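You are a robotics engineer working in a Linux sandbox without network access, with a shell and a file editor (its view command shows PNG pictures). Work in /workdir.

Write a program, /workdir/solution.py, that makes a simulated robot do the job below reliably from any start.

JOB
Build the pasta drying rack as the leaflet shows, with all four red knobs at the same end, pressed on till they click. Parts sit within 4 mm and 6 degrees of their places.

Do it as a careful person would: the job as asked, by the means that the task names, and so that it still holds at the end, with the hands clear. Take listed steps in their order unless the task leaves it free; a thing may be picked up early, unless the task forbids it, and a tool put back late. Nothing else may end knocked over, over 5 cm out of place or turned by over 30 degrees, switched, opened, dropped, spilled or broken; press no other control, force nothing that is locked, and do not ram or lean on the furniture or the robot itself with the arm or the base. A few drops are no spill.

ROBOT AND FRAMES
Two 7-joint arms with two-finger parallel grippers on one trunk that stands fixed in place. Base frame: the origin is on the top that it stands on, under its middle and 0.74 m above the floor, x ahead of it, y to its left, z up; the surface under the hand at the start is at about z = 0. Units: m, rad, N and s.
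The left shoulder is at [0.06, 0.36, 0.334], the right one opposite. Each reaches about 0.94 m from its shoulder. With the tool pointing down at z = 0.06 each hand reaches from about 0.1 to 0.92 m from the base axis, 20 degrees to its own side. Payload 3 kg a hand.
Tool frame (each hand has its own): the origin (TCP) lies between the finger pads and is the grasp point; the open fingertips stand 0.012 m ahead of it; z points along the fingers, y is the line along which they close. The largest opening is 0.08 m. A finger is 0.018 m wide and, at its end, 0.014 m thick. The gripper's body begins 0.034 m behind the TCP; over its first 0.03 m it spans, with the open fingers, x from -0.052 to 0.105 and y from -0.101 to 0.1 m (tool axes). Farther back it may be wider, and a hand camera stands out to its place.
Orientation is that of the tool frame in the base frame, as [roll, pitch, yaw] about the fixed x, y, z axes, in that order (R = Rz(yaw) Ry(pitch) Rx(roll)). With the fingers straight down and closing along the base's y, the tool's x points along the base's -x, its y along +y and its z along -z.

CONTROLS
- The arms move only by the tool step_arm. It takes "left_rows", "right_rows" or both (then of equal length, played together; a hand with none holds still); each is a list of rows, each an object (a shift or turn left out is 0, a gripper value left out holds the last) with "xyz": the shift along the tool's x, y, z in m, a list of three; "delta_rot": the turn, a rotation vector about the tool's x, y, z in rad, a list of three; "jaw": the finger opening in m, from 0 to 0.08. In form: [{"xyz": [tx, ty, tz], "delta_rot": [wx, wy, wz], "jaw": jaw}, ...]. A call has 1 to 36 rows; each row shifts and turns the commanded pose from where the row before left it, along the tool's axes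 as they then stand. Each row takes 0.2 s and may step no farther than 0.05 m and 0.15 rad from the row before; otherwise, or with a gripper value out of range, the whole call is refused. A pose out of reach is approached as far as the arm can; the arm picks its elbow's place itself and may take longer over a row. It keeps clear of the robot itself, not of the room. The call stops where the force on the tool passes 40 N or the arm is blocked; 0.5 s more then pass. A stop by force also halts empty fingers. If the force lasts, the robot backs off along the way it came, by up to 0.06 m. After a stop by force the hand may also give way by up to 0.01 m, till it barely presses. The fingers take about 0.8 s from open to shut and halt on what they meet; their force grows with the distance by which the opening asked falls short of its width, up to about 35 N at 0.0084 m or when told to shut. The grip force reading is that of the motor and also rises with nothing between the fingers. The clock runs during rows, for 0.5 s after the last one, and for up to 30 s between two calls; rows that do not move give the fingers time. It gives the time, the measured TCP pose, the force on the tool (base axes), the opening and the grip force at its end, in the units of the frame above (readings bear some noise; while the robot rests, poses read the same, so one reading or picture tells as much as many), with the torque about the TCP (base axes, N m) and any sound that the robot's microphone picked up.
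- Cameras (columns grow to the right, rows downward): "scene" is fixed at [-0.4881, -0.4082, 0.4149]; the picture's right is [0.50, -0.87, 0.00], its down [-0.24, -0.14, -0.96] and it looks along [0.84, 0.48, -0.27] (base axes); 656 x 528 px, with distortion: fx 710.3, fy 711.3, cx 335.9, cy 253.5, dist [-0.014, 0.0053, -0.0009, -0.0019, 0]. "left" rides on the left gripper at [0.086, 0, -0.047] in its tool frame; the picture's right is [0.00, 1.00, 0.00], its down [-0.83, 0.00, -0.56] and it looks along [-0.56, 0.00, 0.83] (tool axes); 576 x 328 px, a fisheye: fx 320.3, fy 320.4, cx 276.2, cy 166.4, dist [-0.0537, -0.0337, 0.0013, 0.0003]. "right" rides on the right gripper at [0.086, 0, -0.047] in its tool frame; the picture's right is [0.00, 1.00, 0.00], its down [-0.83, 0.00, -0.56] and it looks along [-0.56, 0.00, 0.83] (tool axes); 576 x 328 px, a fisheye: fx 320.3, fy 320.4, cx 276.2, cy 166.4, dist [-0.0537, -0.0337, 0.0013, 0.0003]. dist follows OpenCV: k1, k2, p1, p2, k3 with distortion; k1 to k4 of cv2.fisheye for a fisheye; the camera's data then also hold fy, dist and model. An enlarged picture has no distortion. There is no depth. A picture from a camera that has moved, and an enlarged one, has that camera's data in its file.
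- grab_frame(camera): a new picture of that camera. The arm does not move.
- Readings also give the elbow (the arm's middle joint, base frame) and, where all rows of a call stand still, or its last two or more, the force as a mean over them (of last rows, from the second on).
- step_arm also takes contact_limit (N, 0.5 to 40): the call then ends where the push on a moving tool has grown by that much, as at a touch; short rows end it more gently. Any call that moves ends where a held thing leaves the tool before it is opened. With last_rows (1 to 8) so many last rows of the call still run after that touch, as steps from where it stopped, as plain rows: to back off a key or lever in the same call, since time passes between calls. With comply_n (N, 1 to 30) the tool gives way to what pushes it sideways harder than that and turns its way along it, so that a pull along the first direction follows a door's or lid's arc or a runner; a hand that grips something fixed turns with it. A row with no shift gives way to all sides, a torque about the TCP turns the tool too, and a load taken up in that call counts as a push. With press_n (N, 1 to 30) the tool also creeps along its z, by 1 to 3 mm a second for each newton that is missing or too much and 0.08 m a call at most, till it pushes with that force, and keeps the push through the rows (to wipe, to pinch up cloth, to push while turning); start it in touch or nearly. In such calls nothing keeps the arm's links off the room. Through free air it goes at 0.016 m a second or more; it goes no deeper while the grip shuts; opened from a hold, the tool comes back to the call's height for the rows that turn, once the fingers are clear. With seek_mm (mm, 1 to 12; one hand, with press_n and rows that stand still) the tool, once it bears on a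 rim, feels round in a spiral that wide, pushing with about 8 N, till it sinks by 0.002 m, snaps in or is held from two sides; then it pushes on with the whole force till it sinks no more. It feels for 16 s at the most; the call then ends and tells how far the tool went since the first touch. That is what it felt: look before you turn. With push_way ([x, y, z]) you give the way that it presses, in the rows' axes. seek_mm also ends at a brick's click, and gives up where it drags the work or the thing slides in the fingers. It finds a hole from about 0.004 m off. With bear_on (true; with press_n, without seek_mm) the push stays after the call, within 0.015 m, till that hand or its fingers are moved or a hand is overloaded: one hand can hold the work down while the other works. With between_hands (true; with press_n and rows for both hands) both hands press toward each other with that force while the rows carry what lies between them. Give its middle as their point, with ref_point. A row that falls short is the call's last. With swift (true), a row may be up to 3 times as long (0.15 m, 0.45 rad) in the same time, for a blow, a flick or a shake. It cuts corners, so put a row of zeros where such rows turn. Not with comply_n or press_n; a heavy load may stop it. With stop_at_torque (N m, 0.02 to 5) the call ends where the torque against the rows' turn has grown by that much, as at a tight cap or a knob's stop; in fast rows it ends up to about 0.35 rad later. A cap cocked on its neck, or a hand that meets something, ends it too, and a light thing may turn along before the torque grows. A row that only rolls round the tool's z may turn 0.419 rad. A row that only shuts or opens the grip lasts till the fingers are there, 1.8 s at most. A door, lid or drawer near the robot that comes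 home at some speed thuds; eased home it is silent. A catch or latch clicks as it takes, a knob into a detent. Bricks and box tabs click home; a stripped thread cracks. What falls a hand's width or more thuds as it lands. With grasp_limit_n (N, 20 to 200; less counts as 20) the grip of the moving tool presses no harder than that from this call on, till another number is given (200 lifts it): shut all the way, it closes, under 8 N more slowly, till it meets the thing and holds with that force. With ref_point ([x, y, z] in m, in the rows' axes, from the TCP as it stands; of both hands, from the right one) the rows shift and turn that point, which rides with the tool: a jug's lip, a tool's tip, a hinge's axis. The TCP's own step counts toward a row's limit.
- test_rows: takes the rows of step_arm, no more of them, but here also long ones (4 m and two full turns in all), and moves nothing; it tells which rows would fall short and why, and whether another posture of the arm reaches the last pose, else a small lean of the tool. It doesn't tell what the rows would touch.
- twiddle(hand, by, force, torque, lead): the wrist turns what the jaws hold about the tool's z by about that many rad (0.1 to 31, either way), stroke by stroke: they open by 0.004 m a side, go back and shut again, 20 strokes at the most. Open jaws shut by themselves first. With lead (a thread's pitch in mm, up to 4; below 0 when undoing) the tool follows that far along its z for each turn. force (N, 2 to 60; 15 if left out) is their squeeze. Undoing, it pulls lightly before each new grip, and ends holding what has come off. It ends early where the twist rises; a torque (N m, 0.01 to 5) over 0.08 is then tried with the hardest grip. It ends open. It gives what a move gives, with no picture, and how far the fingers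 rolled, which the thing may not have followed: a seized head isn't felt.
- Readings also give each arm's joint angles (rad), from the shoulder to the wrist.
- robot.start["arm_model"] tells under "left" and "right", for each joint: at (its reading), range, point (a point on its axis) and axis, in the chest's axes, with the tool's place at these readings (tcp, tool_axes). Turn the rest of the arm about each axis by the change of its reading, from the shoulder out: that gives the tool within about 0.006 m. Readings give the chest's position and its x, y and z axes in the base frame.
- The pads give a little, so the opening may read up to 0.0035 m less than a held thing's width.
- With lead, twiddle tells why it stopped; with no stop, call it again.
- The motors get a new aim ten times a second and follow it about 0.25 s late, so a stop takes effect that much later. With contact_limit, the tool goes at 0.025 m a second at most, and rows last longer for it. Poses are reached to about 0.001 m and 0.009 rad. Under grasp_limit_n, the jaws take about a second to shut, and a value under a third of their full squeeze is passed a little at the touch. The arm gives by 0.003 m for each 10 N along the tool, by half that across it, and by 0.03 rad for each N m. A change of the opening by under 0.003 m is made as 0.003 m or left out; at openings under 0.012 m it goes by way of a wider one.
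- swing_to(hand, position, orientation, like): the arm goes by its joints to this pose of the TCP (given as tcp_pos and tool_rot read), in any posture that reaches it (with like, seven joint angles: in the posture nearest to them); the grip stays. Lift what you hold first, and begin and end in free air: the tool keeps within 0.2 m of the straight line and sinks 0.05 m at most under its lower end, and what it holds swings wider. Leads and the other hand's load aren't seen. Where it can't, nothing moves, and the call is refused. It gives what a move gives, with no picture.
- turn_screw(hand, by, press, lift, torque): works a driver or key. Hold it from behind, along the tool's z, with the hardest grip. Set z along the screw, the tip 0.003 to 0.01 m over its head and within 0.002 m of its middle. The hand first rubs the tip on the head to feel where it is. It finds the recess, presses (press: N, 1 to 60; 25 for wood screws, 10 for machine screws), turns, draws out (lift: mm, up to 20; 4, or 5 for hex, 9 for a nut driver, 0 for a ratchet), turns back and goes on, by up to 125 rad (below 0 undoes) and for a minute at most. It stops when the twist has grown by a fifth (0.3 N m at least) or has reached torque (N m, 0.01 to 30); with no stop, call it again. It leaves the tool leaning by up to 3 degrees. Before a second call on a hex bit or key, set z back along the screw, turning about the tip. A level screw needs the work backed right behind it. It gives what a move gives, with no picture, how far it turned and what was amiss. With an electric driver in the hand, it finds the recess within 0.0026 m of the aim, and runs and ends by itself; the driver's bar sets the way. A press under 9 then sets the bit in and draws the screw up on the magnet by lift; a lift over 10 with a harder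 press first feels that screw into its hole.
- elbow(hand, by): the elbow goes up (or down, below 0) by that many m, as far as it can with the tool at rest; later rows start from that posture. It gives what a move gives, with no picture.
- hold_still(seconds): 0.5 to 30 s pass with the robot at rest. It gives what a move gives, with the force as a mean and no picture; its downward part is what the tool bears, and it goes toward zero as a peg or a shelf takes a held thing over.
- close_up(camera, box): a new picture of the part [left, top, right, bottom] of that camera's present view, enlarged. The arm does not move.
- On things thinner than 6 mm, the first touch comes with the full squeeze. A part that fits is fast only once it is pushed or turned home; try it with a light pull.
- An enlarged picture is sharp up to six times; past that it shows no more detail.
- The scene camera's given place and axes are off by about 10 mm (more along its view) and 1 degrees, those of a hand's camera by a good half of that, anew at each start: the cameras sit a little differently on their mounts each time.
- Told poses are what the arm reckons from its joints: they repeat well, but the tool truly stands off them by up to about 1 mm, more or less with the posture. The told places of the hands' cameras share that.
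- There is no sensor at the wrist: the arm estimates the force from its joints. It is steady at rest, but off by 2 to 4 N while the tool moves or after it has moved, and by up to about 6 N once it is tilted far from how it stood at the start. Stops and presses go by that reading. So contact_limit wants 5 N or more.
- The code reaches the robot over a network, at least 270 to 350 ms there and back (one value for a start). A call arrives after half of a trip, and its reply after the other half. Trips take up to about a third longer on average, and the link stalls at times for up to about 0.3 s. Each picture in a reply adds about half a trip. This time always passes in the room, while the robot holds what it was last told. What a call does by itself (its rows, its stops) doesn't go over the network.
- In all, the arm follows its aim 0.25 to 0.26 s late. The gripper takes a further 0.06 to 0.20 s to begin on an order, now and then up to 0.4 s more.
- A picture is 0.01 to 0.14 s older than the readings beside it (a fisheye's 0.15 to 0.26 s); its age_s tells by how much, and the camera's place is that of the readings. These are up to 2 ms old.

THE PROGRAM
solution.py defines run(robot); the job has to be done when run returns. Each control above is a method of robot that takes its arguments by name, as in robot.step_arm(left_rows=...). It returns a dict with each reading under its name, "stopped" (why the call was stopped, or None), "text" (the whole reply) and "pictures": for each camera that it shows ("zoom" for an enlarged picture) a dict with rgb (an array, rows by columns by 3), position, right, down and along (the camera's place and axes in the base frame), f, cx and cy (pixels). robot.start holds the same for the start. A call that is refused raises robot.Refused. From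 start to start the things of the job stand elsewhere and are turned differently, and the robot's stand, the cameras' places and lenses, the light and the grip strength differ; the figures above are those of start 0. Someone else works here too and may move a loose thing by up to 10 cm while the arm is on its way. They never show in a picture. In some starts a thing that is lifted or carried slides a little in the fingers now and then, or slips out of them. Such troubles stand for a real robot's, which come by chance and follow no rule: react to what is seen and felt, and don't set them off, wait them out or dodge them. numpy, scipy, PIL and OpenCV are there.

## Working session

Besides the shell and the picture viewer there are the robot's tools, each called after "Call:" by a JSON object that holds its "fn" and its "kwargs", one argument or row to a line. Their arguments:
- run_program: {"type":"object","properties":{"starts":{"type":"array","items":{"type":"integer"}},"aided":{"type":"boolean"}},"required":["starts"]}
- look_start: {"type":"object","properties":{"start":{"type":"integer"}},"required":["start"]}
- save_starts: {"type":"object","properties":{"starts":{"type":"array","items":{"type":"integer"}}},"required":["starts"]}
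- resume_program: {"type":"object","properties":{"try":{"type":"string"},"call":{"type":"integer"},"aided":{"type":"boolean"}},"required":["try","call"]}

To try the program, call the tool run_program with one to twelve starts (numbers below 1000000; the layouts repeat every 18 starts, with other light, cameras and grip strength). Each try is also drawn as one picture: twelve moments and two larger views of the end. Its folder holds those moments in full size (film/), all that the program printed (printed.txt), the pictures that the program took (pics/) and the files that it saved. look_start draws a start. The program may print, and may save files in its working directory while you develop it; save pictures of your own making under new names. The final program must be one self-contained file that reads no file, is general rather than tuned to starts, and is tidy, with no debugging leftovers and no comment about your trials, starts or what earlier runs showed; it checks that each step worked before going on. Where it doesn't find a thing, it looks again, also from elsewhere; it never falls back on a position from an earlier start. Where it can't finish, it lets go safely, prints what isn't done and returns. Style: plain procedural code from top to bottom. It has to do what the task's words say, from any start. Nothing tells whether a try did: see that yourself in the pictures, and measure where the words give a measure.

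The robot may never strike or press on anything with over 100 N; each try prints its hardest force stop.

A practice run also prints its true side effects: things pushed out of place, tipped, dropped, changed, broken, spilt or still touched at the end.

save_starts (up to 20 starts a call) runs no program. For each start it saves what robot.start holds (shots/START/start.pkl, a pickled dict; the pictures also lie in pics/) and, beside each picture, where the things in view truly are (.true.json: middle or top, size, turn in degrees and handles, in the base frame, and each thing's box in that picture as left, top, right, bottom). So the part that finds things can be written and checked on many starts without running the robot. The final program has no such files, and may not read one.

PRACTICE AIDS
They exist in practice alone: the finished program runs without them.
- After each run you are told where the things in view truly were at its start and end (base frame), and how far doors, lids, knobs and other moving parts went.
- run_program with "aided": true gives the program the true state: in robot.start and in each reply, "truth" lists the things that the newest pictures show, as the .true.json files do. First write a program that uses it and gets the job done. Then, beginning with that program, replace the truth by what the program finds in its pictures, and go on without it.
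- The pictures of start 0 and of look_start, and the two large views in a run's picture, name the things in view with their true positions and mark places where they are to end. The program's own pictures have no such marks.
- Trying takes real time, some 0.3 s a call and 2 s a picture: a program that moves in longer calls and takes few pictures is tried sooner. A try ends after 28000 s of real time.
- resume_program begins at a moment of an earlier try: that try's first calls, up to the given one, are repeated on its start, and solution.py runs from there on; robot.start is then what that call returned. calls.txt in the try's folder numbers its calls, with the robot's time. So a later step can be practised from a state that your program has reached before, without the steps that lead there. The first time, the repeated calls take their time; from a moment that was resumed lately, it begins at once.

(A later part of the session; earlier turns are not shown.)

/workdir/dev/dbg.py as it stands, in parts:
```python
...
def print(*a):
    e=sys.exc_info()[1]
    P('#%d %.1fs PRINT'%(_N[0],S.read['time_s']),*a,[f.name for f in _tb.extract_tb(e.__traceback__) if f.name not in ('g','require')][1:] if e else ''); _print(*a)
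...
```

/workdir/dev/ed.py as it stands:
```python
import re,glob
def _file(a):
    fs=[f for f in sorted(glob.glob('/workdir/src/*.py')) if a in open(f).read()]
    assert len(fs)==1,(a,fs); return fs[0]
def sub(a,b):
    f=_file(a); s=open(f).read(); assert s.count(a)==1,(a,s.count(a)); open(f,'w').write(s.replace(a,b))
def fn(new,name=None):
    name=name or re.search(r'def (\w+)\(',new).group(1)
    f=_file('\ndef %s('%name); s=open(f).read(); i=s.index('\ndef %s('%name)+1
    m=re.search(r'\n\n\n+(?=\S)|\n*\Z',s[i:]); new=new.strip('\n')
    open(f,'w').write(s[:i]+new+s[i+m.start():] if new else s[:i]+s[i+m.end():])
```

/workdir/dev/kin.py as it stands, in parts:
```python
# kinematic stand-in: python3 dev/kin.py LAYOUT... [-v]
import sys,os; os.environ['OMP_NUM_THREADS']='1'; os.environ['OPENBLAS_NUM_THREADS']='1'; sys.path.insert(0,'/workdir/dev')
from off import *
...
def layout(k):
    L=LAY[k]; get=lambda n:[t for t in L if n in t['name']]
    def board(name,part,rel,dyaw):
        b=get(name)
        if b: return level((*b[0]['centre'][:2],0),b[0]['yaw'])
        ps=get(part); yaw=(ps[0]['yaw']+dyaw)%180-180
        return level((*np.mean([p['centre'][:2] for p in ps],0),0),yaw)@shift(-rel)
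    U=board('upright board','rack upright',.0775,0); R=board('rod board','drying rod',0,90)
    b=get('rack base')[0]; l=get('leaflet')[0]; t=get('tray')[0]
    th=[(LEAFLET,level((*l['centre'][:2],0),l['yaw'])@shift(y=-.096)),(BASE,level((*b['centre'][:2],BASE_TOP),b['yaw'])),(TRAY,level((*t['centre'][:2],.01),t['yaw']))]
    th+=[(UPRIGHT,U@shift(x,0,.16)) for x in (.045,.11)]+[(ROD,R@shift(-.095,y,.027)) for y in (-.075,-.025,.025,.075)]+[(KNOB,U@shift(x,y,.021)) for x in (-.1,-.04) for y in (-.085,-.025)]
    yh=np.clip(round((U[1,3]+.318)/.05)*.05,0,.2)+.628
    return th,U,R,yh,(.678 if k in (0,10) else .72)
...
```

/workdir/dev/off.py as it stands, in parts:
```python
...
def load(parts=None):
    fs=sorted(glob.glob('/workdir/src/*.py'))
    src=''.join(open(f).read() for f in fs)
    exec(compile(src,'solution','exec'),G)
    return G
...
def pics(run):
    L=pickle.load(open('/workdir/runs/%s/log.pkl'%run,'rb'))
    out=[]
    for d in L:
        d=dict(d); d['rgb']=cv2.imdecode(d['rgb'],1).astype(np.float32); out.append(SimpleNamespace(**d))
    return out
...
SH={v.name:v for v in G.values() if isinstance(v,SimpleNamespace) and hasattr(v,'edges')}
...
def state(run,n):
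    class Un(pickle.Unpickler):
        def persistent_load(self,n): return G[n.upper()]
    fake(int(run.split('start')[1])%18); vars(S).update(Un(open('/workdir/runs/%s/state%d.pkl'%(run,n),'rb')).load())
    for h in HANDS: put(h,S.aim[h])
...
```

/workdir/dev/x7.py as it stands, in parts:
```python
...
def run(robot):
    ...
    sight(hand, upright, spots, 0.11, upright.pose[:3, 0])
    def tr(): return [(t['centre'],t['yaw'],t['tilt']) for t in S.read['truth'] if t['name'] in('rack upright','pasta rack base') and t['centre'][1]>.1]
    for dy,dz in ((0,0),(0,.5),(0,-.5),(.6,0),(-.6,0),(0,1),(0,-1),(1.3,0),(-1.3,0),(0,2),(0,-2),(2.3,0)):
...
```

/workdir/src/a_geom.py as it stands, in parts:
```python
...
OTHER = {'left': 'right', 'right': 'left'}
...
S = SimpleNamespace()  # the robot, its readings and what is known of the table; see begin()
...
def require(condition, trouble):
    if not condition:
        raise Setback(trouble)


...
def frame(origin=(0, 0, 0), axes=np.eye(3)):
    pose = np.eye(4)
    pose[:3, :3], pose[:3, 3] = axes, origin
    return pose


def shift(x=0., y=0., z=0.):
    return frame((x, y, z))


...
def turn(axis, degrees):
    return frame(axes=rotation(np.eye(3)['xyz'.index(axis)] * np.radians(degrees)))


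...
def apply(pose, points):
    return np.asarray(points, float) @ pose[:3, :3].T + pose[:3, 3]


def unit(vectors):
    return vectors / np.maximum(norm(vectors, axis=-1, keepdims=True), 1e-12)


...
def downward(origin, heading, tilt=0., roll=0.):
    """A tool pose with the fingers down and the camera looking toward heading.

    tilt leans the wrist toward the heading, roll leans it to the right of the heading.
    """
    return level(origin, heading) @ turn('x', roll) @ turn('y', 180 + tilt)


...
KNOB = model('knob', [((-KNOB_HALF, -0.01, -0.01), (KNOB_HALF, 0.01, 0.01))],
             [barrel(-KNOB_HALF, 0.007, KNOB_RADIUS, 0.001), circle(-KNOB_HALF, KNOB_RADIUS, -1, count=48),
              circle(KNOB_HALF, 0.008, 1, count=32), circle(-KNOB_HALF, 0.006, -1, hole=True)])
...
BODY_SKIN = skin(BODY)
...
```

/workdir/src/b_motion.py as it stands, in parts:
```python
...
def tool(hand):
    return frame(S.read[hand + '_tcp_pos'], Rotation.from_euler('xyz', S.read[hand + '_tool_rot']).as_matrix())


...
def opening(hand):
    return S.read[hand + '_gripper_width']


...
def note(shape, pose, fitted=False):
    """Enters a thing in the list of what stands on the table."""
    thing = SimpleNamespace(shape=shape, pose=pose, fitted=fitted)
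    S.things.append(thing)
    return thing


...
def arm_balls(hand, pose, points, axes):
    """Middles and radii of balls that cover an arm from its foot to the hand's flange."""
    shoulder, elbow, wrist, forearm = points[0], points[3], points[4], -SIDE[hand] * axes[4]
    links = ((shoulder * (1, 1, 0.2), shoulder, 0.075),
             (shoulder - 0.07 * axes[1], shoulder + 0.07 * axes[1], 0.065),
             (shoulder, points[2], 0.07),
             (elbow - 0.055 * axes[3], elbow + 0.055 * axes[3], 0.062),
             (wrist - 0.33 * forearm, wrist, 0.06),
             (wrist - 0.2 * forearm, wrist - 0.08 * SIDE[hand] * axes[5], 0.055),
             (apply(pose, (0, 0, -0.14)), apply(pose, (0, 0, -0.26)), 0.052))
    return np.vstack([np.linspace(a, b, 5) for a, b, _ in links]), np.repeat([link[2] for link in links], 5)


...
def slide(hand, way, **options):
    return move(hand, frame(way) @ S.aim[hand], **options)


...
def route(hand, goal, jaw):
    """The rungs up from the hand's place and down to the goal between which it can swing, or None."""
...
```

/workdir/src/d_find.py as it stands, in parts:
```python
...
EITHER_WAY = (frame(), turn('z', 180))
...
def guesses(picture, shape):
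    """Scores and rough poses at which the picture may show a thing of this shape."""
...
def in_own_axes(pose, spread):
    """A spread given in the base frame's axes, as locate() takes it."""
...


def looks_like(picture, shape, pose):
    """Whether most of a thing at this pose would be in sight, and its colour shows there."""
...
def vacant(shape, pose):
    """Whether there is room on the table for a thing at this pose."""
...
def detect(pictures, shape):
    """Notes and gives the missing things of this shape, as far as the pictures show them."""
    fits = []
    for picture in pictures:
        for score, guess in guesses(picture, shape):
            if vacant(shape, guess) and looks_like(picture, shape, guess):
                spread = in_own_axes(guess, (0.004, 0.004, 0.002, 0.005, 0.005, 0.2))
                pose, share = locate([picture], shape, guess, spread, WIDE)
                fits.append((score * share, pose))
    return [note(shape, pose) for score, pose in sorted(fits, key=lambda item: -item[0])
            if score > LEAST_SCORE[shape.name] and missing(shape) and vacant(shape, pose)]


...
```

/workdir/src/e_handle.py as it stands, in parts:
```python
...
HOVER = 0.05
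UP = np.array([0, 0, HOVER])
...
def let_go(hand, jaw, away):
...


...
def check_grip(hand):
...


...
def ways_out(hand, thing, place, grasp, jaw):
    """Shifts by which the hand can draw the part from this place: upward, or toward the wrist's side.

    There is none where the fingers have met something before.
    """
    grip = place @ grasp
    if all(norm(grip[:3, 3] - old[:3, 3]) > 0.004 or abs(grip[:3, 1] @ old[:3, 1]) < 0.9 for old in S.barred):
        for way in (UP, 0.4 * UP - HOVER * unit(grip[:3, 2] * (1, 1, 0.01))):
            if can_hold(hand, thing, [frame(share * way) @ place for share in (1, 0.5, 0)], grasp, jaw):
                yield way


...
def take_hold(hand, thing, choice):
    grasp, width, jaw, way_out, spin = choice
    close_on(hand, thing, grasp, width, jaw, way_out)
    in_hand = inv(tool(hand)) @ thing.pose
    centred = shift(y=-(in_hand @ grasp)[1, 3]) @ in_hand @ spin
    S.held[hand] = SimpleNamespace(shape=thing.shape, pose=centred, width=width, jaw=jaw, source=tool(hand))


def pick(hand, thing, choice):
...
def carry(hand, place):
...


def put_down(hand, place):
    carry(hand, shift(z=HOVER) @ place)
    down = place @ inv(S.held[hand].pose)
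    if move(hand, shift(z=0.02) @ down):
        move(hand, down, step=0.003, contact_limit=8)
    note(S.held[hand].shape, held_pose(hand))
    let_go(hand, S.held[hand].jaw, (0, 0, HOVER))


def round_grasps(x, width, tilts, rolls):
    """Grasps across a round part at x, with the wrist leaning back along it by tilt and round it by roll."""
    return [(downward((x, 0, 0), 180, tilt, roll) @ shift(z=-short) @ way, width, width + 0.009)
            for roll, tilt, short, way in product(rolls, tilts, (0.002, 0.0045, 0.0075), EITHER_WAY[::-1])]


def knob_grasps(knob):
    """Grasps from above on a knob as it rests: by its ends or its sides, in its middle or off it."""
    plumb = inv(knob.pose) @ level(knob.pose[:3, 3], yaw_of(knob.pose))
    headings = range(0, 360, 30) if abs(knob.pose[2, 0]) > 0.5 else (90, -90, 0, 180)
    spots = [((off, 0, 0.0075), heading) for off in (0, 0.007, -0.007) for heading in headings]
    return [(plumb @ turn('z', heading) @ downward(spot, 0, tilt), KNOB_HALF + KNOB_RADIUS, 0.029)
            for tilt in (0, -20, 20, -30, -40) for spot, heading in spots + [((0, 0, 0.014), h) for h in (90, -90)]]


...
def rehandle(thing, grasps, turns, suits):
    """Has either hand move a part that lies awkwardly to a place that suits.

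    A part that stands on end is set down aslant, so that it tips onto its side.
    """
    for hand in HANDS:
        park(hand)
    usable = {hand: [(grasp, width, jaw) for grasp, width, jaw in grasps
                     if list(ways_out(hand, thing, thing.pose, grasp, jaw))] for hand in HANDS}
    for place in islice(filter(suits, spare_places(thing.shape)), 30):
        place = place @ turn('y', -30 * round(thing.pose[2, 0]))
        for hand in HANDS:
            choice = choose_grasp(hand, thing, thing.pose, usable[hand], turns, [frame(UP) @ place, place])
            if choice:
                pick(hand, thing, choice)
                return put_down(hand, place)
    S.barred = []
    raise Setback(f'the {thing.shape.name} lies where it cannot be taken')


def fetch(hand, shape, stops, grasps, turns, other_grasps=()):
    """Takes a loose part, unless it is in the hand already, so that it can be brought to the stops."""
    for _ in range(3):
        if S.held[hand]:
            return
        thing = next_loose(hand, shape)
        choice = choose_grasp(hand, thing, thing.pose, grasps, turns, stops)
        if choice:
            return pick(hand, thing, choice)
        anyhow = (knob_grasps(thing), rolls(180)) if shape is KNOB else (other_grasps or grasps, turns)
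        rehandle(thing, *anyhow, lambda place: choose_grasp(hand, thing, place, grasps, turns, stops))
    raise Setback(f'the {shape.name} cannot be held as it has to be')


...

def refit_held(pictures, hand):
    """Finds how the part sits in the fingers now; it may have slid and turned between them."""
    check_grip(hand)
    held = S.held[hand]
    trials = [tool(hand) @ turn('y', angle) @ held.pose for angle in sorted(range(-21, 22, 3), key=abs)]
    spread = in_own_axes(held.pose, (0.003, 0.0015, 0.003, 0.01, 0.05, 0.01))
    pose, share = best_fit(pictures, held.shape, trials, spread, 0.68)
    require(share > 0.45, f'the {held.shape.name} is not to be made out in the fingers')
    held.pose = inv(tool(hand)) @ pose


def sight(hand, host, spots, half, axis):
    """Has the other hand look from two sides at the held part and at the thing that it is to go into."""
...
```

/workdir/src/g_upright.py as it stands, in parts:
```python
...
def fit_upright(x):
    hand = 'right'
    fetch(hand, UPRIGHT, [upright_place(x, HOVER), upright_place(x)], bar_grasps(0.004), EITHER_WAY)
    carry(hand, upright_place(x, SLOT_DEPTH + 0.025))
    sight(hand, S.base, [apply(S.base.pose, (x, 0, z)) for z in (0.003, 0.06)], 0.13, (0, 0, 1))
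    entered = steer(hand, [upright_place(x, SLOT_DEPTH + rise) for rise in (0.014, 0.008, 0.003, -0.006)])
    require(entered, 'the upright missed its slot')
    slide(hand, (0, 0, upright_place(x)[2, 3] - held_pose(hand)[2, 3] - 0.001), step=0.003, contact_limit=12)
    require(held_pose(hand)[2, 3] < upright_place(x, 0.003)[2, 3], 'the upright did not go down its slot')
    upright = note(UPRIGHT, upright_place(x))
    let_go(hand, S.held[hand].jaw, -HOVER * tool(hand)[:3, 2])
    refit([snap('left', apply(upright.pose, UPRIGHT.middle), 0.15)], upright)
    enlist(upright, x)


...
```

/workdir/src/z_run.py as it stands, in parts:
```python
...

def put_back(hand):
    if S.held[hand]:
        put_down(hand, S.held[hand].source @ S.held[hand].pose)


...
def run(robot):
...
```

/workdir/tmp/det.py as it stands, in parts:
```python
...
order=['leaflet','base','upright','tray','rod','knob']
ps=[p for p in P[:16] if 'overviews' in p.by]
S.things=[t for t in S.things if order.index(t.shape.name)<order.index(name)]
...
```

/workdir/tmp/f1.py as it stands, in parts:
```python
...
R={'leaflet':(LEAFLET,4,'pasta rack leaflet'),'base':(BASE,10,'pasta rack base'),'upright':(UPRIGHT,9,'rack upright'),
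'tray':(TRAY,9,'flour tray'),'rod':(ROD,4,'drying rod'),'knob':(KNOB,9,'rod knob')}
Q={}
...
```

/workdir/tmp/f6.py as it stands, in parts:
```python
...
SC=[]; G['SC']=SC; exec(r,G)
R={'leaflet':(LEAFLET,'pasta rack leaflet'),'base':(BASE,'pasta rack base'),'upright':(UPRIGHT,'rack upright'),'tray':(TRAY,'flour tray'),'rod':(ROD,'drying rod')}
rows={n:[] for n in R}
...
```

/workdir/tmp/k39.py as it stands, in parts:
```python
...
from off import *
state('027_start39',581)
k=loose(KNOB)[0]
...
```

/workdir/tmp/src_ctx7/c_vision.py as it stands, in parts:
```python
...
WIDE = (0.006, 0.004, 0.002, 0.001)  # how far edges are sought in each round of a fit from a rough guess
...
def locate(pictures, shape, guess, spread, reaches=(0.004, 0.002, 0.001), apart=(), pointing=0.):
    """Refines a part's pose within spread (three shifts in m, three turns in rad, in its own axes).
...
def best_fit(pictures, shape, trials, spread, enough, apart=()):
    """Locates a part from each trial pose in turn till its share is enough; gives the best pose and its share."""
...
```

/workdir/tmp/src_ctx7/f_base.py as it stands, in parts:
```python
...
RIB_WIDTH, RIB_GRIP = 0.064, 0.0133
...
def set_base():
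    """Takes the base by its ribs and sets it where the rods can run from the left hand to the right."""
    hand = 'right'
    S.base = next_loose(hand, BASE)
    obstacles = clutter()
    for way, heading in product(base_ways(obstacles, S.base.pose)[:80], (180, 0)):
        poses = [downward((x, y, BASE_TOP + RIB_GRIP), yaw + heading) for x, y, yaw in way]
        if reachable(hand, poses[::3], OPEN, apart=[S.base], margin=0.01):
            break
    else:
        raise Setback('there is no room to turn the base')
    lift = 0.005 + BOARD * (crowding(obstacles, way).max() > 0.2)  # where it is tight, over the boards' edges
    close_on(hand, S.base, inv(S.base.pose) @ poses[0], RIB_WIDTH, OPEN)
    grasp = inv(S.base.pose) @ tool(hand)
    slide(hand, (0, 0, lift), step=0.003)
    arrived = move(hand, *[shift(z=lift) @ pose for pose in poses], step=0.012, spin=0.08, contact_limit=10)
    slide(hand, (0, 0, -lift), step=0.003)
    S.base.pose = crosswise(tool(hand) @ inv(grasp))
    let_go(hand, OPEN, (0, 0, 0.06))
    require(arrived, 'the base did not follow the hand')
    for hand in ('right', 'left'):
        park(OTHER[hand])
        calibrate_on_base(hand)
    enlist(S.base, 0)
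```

```bash
cd /workdir && python3 - <<'X'
import sys; sys.path.insert(0,'dev')
from ed import *
sub("((shoulder * (1, 1, 0.2), shoulder, 0.075),","((shoulder * (1, 1, 0.2), shoulder, 0.08),")
sub("for tilt in (0, -20, 20, -30, -40) for spot","for tilt in (0, 20, -20, 30, 40) for spot")
sub("""        for way in (UP, 0.4 * UP - HOVER * unit(grip[:3, 2] * (1, 1, 0.01))):
""","""        for way in [UP] + [0.4 * UP - HOVER * unit(grip[:3, 2] * (1, 1, 0.01))] * (thing.shape is KNOB):
""")
sub("from this place: upward, or toward the wrist's side.","from this place: upward, a knob also toward the wrist's side.")
sub("""                pose, share = locate([picture], shape, guess, spread, WIDE)
""","""                pose, _ = locate([picture], shape, guess, spread, WIDE)
                pose, share = locate([p for p in pictures if p.hand == picture.hand], shape, pose, spread, WIDE)
""")
fn('''
def refit_held(pictures, hand):
    """Finds how the part sits in the fingers now; it may have slid down and turned between them."""
    check_grip(hand)
    held = S.held[hand]
    trials = [shift(z=-0.005 * slid) @ tool(hand) @ turn('y', 3 * turned) @ held.pose
              for slid, turned in sorted(product(range(7), range(-7, 8)), key=norm)]
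    spread = in_own_axes(held.pose, (0.003, 0.0015, 0.003, 0.01, 0.05, 0.01))
    pose, share = best_fit(pictures, held.shape, trials, spread, 0.7)
    require(share > 0.45, f'the {held.shape.name} is not to be made out in the fingers')
    held.pose = inv(tool(hand)) @ pose
''')
fn('''
def bar_grasps(lowest):
    """Grasps on an upright's bar, down to that height as far as the hand's body allows."""
    tools = [downward((0, 0, 0), 90, tilt) for tilt in (0, 10, 15, 20, 25, 30)]
    return [(way @ shift(z=max(lowest, 0.021 - apply(pose, BODY_SKIN)[:, 2].min())) @ pose, 0.012, 0.034)
            for pose in tools for way in EITHER_WAY]
''')
sub("bar_grasps(0.004)","bar_grasps(-0.009)")
sub("product(rolls, tilts, (0.002, 0.0045, 0.0075), EITHER_WAY[::-1])","product(rolls, tilts, (-0.002, 0.002, 0.0045, 0.0075), EITHER_WAY[::-1])")
sub("""    slide(hand, (0, 0, -lift), step=0.003)
""","""    if opening(hand) > RIB_WIDTH - 0.004:
        slide(hand, (0, 0, -lift), step=0.003)
""")
sub("""    S.held[hand] = SimpleNamespace(shape=thing.shape, pose=centred, width=width, jaw=jaw, source=tool(hand))""",
"""    S.held[hand] = SimpleNamespace(shape=thing.shape, pose=centred, width=width, jaw=jaw, source=thing.pose @ spin)""")
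fn('','put_back')
fn('''
def put_down(hand, place):
    carry(hand, frame(UP) @ place)
    slide(hand, -UP, step=0.003, contact_limit=8)
    note(S.held[hand].shape, place)
    let_go(hand, S.held[hand].jaw, UP)


def put_back(hand):
    if S.held[hand]:
        put_down(hand, S.held[hand].source)
''')
sub("""            if choice:
                pick(hand, thing, choice)
""","""            if choice and route(hand, frame(UP) @ place @ inv(choice[4]) @ choice[0], choice[2]):
                pick(hand, thing, choice)
""")
sub('''so that it can be brought to the stops."""
''','''so that it can be brought to the stops."""
    put_back(OTHER[hand])
''')
X
cat > tmp/det2.py <<'X'
import sys,time,os; os.environ['OMP_NUM_THREADS']='1'; os.environ['OPENBLAS_NUM_THREADS']='1'; sys.path.insert(0,'dev')
from off import *
cv2.setNumThreads(1)
KEY=dict(leaflet='pasta rack leaflet',base='pasta rack base',upright='rack upright',tray='flour tray',rod='drying rod',knob='rod knob')
def one(run):
  P=pics(run); res=run[-2:]
  for name in sys.argv[1].split(','):
    state(run,sorted(int(f[5:-4]) for f in os.listdir('runs/'+run) if f.startswith('state'))[1]); sh=SH[name]
    order=list(KEY)
    ps=[p for p in P[:20] if 'overviews' in p.by][:4]
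    true={tuple(t['centre']) for p in ps for t in p.truth if t['name']==KEY[name]}; true=np.array(sorted(true))
    S.things=[t for t in S.things if order.index(t.shape.name)<min(2,order.index(name))]
    out=[]
    for p in ps:
        for score,guess in guesses(p,sh):
            if vacant(sh,guess) and looks_like(p,sh,guess):
                sp=in_own_axes(guess,(0.004, 0.004, 0.002, 0.005, 0.005, 0.2))
                pose,share=locate([p],sh,guess,sp,WIDE)
                pose2,s2=locate([q for q in ps if q.hand==p.hand],sh,pose,sp,WIDE)
                d=norm(true-apply(pose2,sh.middle),axis=1)
                out.append((d.argmin() if d.min()<.02 else -1 if d.min()>.03 else -2,score*share,score*s2,s2))
    out=np.array(out).reshape(-1,4)
    for c in (1,2):
        b=[out[out[:,0]==i,c].max(initial=0) for i in range(-1,len(true))]
        res+=' | %s %.2f<%.2f'%(name[0],b[0],min(b[1:]))
  return res
from multiprocessing import Pool
with Pool(2) as p:
    for r in p.imap(one,sorted(r for r in os.listdir('runs') if r.startswith(('028','027')) and not r.startswith(('027_start38','027_start39','027_start42','027_start43')))): print(r,flush=True)
X
timeout 570 python3 tmp/det2.py leaflet,base,tray,knob
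```

```text
36 | l 0.52<0.98 | l 0.48<0.99 | b 0.64<1.45 | b 0.59<1.42 | t 0.56<1.38 | t 0.56<1.34 | k 0.54<0.85 | k 0.47<0.83
40 | l 0.49<0.86 | l 0.48<0.93 | b 0.68<1.46 | b 0.62<1.42 | t 0.35<1.34 | t 0.35<1.28 | k 0.00<0.81 | k 0.00<0.75
44 | l 0.53<1.02 | l 0.51<0.84 | b 0.70<1.43 | b 0.60<1.34 | t 0.00<1.46 | t 0.00<1.42 | k 0.00<0.81 | k 0.00<0.76
45 | l 0.45<0.97 | l 0.48<0.98 | b 0.67<1.43 | b 0.60<1.43 | t 0.91<1.37 | t 0.90<1.37 | k 0.60<0.84 | k 0.58<0.83
46 | l 0.41<1.01 | l 0.48<1.01 | b 0.63<1.23 | b 0.59<1.23 | t 0.00<1.45 | t 0.00<1.41 | k 0.57<0.82 | k 0.36<0.82
38 | l 0.72<0.96 | l 0.57<0.97 | b 0.68<1.23 | b 0.64<1.23 | t 0.87<1.37 | t 0.51<1.36 | k 0.00<0.84 | k 0.00<0.75
39 | l 0.51<1.00 | l 0.48<1.02 | b 0.70<1.28 | b 0.60<1.21 | t 0.37<1.38 | t 0.22<1.34 | k 0.00<0.86 | k 0.00<0.79
42 | l 0.51<1.02 | l 0.49<1.03 | b 0.69<1.47 | b 0.67<1.46 | t 0.48<1.45 | t 0.38<1.42 | k 0.00<0.80 | k 0.00<0.78
43 | l 0.51<0.99 | l 0.48<1.01 | b 0.68<1.44 | b 0.64<1.43 | t 0.54<1.40 | t 0.26<1.40 | k 0.00<0.85 | k 0.00<0.81
47 | l 0.45<1.01 | l 0.47<1.01 | b 0.76<1.40 | b 0.55<1.31 | t 0.55<1.29 | t 0.31<1.26 | k 0.55<0.80 | k 0.48<0.73
48 | l 0.49<1.00 | l 0.48<1.01 | b 0.70<1.39 | b 0.51<1.34 | t 0.80<1.16 | t 0.79<1.18 | k 0.00<0.83 | k 0.00<0.80
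49 | l 0.64<0.99 | l 0.51<0.99 | b 0.73<1.50 | b 0.66<1.28 | t 0.00<1.19 | t 0.00<1.19 | k 0.00<0.80 | k 0.00<0.74
50 | l 0.47<0.96 | l 0.46<0.98 | b 0.73<1.49 | b 0.64<1.44 | t 0.43<1.39 | t 0.33<1.39 | k 0.68<0.84 | k 0.58<0.82
51 | l 0.48<0.96 | l 0.51<1.01 | b 0.68<1.46 | b 0.49<1.46 | t 0.00<1.38 | t 0.00<1.29 | k 0.00<0.81 | k 0.00<0.82
52 | l 0.53<0.98 | l 0.48<0.96 | b 0.60<1.30 | b 0.47<1.25 | t 0.76<1.08 | t 0.76<1.12 | k 0.00<0.83 | k 0.00<0.79
53 | l 0.55<0.94 | l 0.49<0.91 | b 0.73<1.29 | b 0.72<1.28 | t 0.47<1.22 | t 0.37<1.25 | k 0.00<0.82 | k 0.00<0.78
54 | l 0.55<0.95 | l 0.53<0.95 | b 0.58<1.40 | b 0.53<1.38 | t 0.00<1.38 | t 0.00<1.35 | k 0.57<0.82 | k 0.39<0.78
```

```bash
cd /workdir && cat > dev/shares.py <<'X'
import sys,glob,pickle,collections,numpy as np
D=collections.defaultdict(list)
for f in sorted(sum((glob.glob('/workdir/runs/%s*/log.pkl'%a) for a in sys.argv[1:]),[])):
    seen=set()
    for d in pickle.load(open(f,'rb')):
        by=[b for b in d['by'] if b in ('examine','close_on','sight','find_threaded','inspect','enter_hole','fit_upright')]
        for n,_,q,*r in d['fits']:
            if (n,q) not in seen and by: D[by[-1],n].append((round(float(q),2),f.split('/')[3].replace('_start',':'),d['n']))
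            seen.add((n,q))
for k in sorted(D):
    v=sorted(D[k]); print(*k,len(v),'med %.2f'%v[len(v)//2][0],'p5 %.2f'%v[len(v)//20][0],' '.join('%.2f(%s/%d)'%x for x in v[:5]))
X
python3 dev/shares.py 027 028_start4[2789] 028_start5 028_start39
```

```text
close_on base 22 med 1.00 p5 0.89 0.48(027:43/17) 0.89(028:47/17) 0.97(028:49/17) 0.98(027:43/25) 0.99(027:39/17)
close_on knob 116 med 0.95 p5 0.63 0.30(027:42/108) 0.42(028:53/151) 0.48(028:49/143) 0.56(028:49/162) 0.63(028:49/123)
close_on rod 181 med 0.79 p5 0.61 0.50(028:52/53) 0.55(028:39/106) 0.58(028:42/123) 0.58(028:51/51) 0.59(027:40/64)
close_on tray 23 med 0.90 p5 0.83 0.28(027:38/38) 0.83(027:40/49) 0.85(027:36/42) 0.85(028:52/38) 0.86(027:39/38)
close_on upright 43 med 0.97 p5 0.85 0.81(028:52/26) 0.84(028:50/36) 0.85(028:50/42) 0.86(028:54/26) 0.87(028:51/26)
enter_hole upright 152 med 0.91 p5 0.82 0.75(028:39/126) 0.79(028:48/112) 0.80(028:49/62) 0.80(028:50/124) 0.81(027:38/99)
examine base 46 med 0.97 p5 0.70 0.62(028:49/14) 0.64(028:42/14) 0.70(028:53/14) 0.80(027:42/14) 0.81(027:39/14)
examine knob 261 med 0.89 p5 0.63 0.38(028:53/158) 0.41(028:53/164) 0.42(028:53/149) 0.47(028:53/158) 0.48(027:39/186)
examine rod 218 med 0.77 p5 0.62 0.05(027:43/99) 0.08(027:43/99) 0.24(028:54/48) 0.25(028:54/48) 0.30(028:50/53)
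examine tray 45 med 0.90 p5 0.78 0.76(028:54/36) 0.78(027:36/40) 0.78(028:49/36) 0.80(028:53/40) 0.82(028:52/36)
examine upright 78 med 0.94 p5 0.88 0.27(028:50/24) 0.42(028:50/24) 0.87(028:54/30) 0.88(028:52/24) 0.89(027:38/24)
find_threaded rod 76 med 0.73 p5 0.64 0.52(028:50/79) 0.60(028:54/113) 0.64(028:48/67) 0.64(028:50/125) 0.64(028:53/53)
fit_upright upright 38 med 0.92 p5 0.82 0.80(028:51/29) 0.82(028:53/33) 0.85(027:45/35) 0.85(028:51/35) 0.86(027:38/29)
inspect base 329 med 0.73 p5 0.63 0.27(027:44/137) 0.53(028:53/154) 0.53(028:53/156) 0.54(027:44/161) 0.56(027:44/106)
inspect knob 341 med 0.81 p5 0.71 0.64(028:47/147) 0.66(028:47/147) 0.66(028:49/168) 0.67(028:49/158) 0.68(028:49/168)
inspect rod 855 med 0.83 p5 0.70 0.27(027:38/106) 0.28(027:38/114) 0.28(027:38/138) 0.29(027:38/118) 0.29(027:38/122)
inspect tray 27 med 0.93 p5 0.74 0.71(028:53/43) 0.74(027:44/39) 0.83(028:52/41) 0.86(027:38/48) 0.87(027:38/46)
inspect upright 651 med 0.78 p5 0.68 0.62(028:39/164) 0.63(027:43/148) 0.63(028:53/198) 0.64(028:53/198) 0.65(027:45/121)
sight base 40 med 0.84 p5 0.78 0.67(027:43/35) 0.78(027:40/27) 0.78(028:54/27) 0.79(028:53/31) 0.81(027:39/27)
sight knob 68 med 0.78 p5 0.71 0.66(028:52/140) 0.69(028:48/124) 0.70(028:51/123) 0.71(027:45/123) 0.71(028:52/179)
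sight rod 152 med 0.84 p5 0.70 0.46(028:50/82) 0.52(028:48/116) 0.53(028:47/100) 0.57(028:52/100) 0.65(028:42/138)
sight upright 260 med 0.88 p5 0.76 0.71(028:52/179) 0.74(028:52/150) 0.74(028:52/160) 0.74(028:53/173) 0.74(028:53/183)
```

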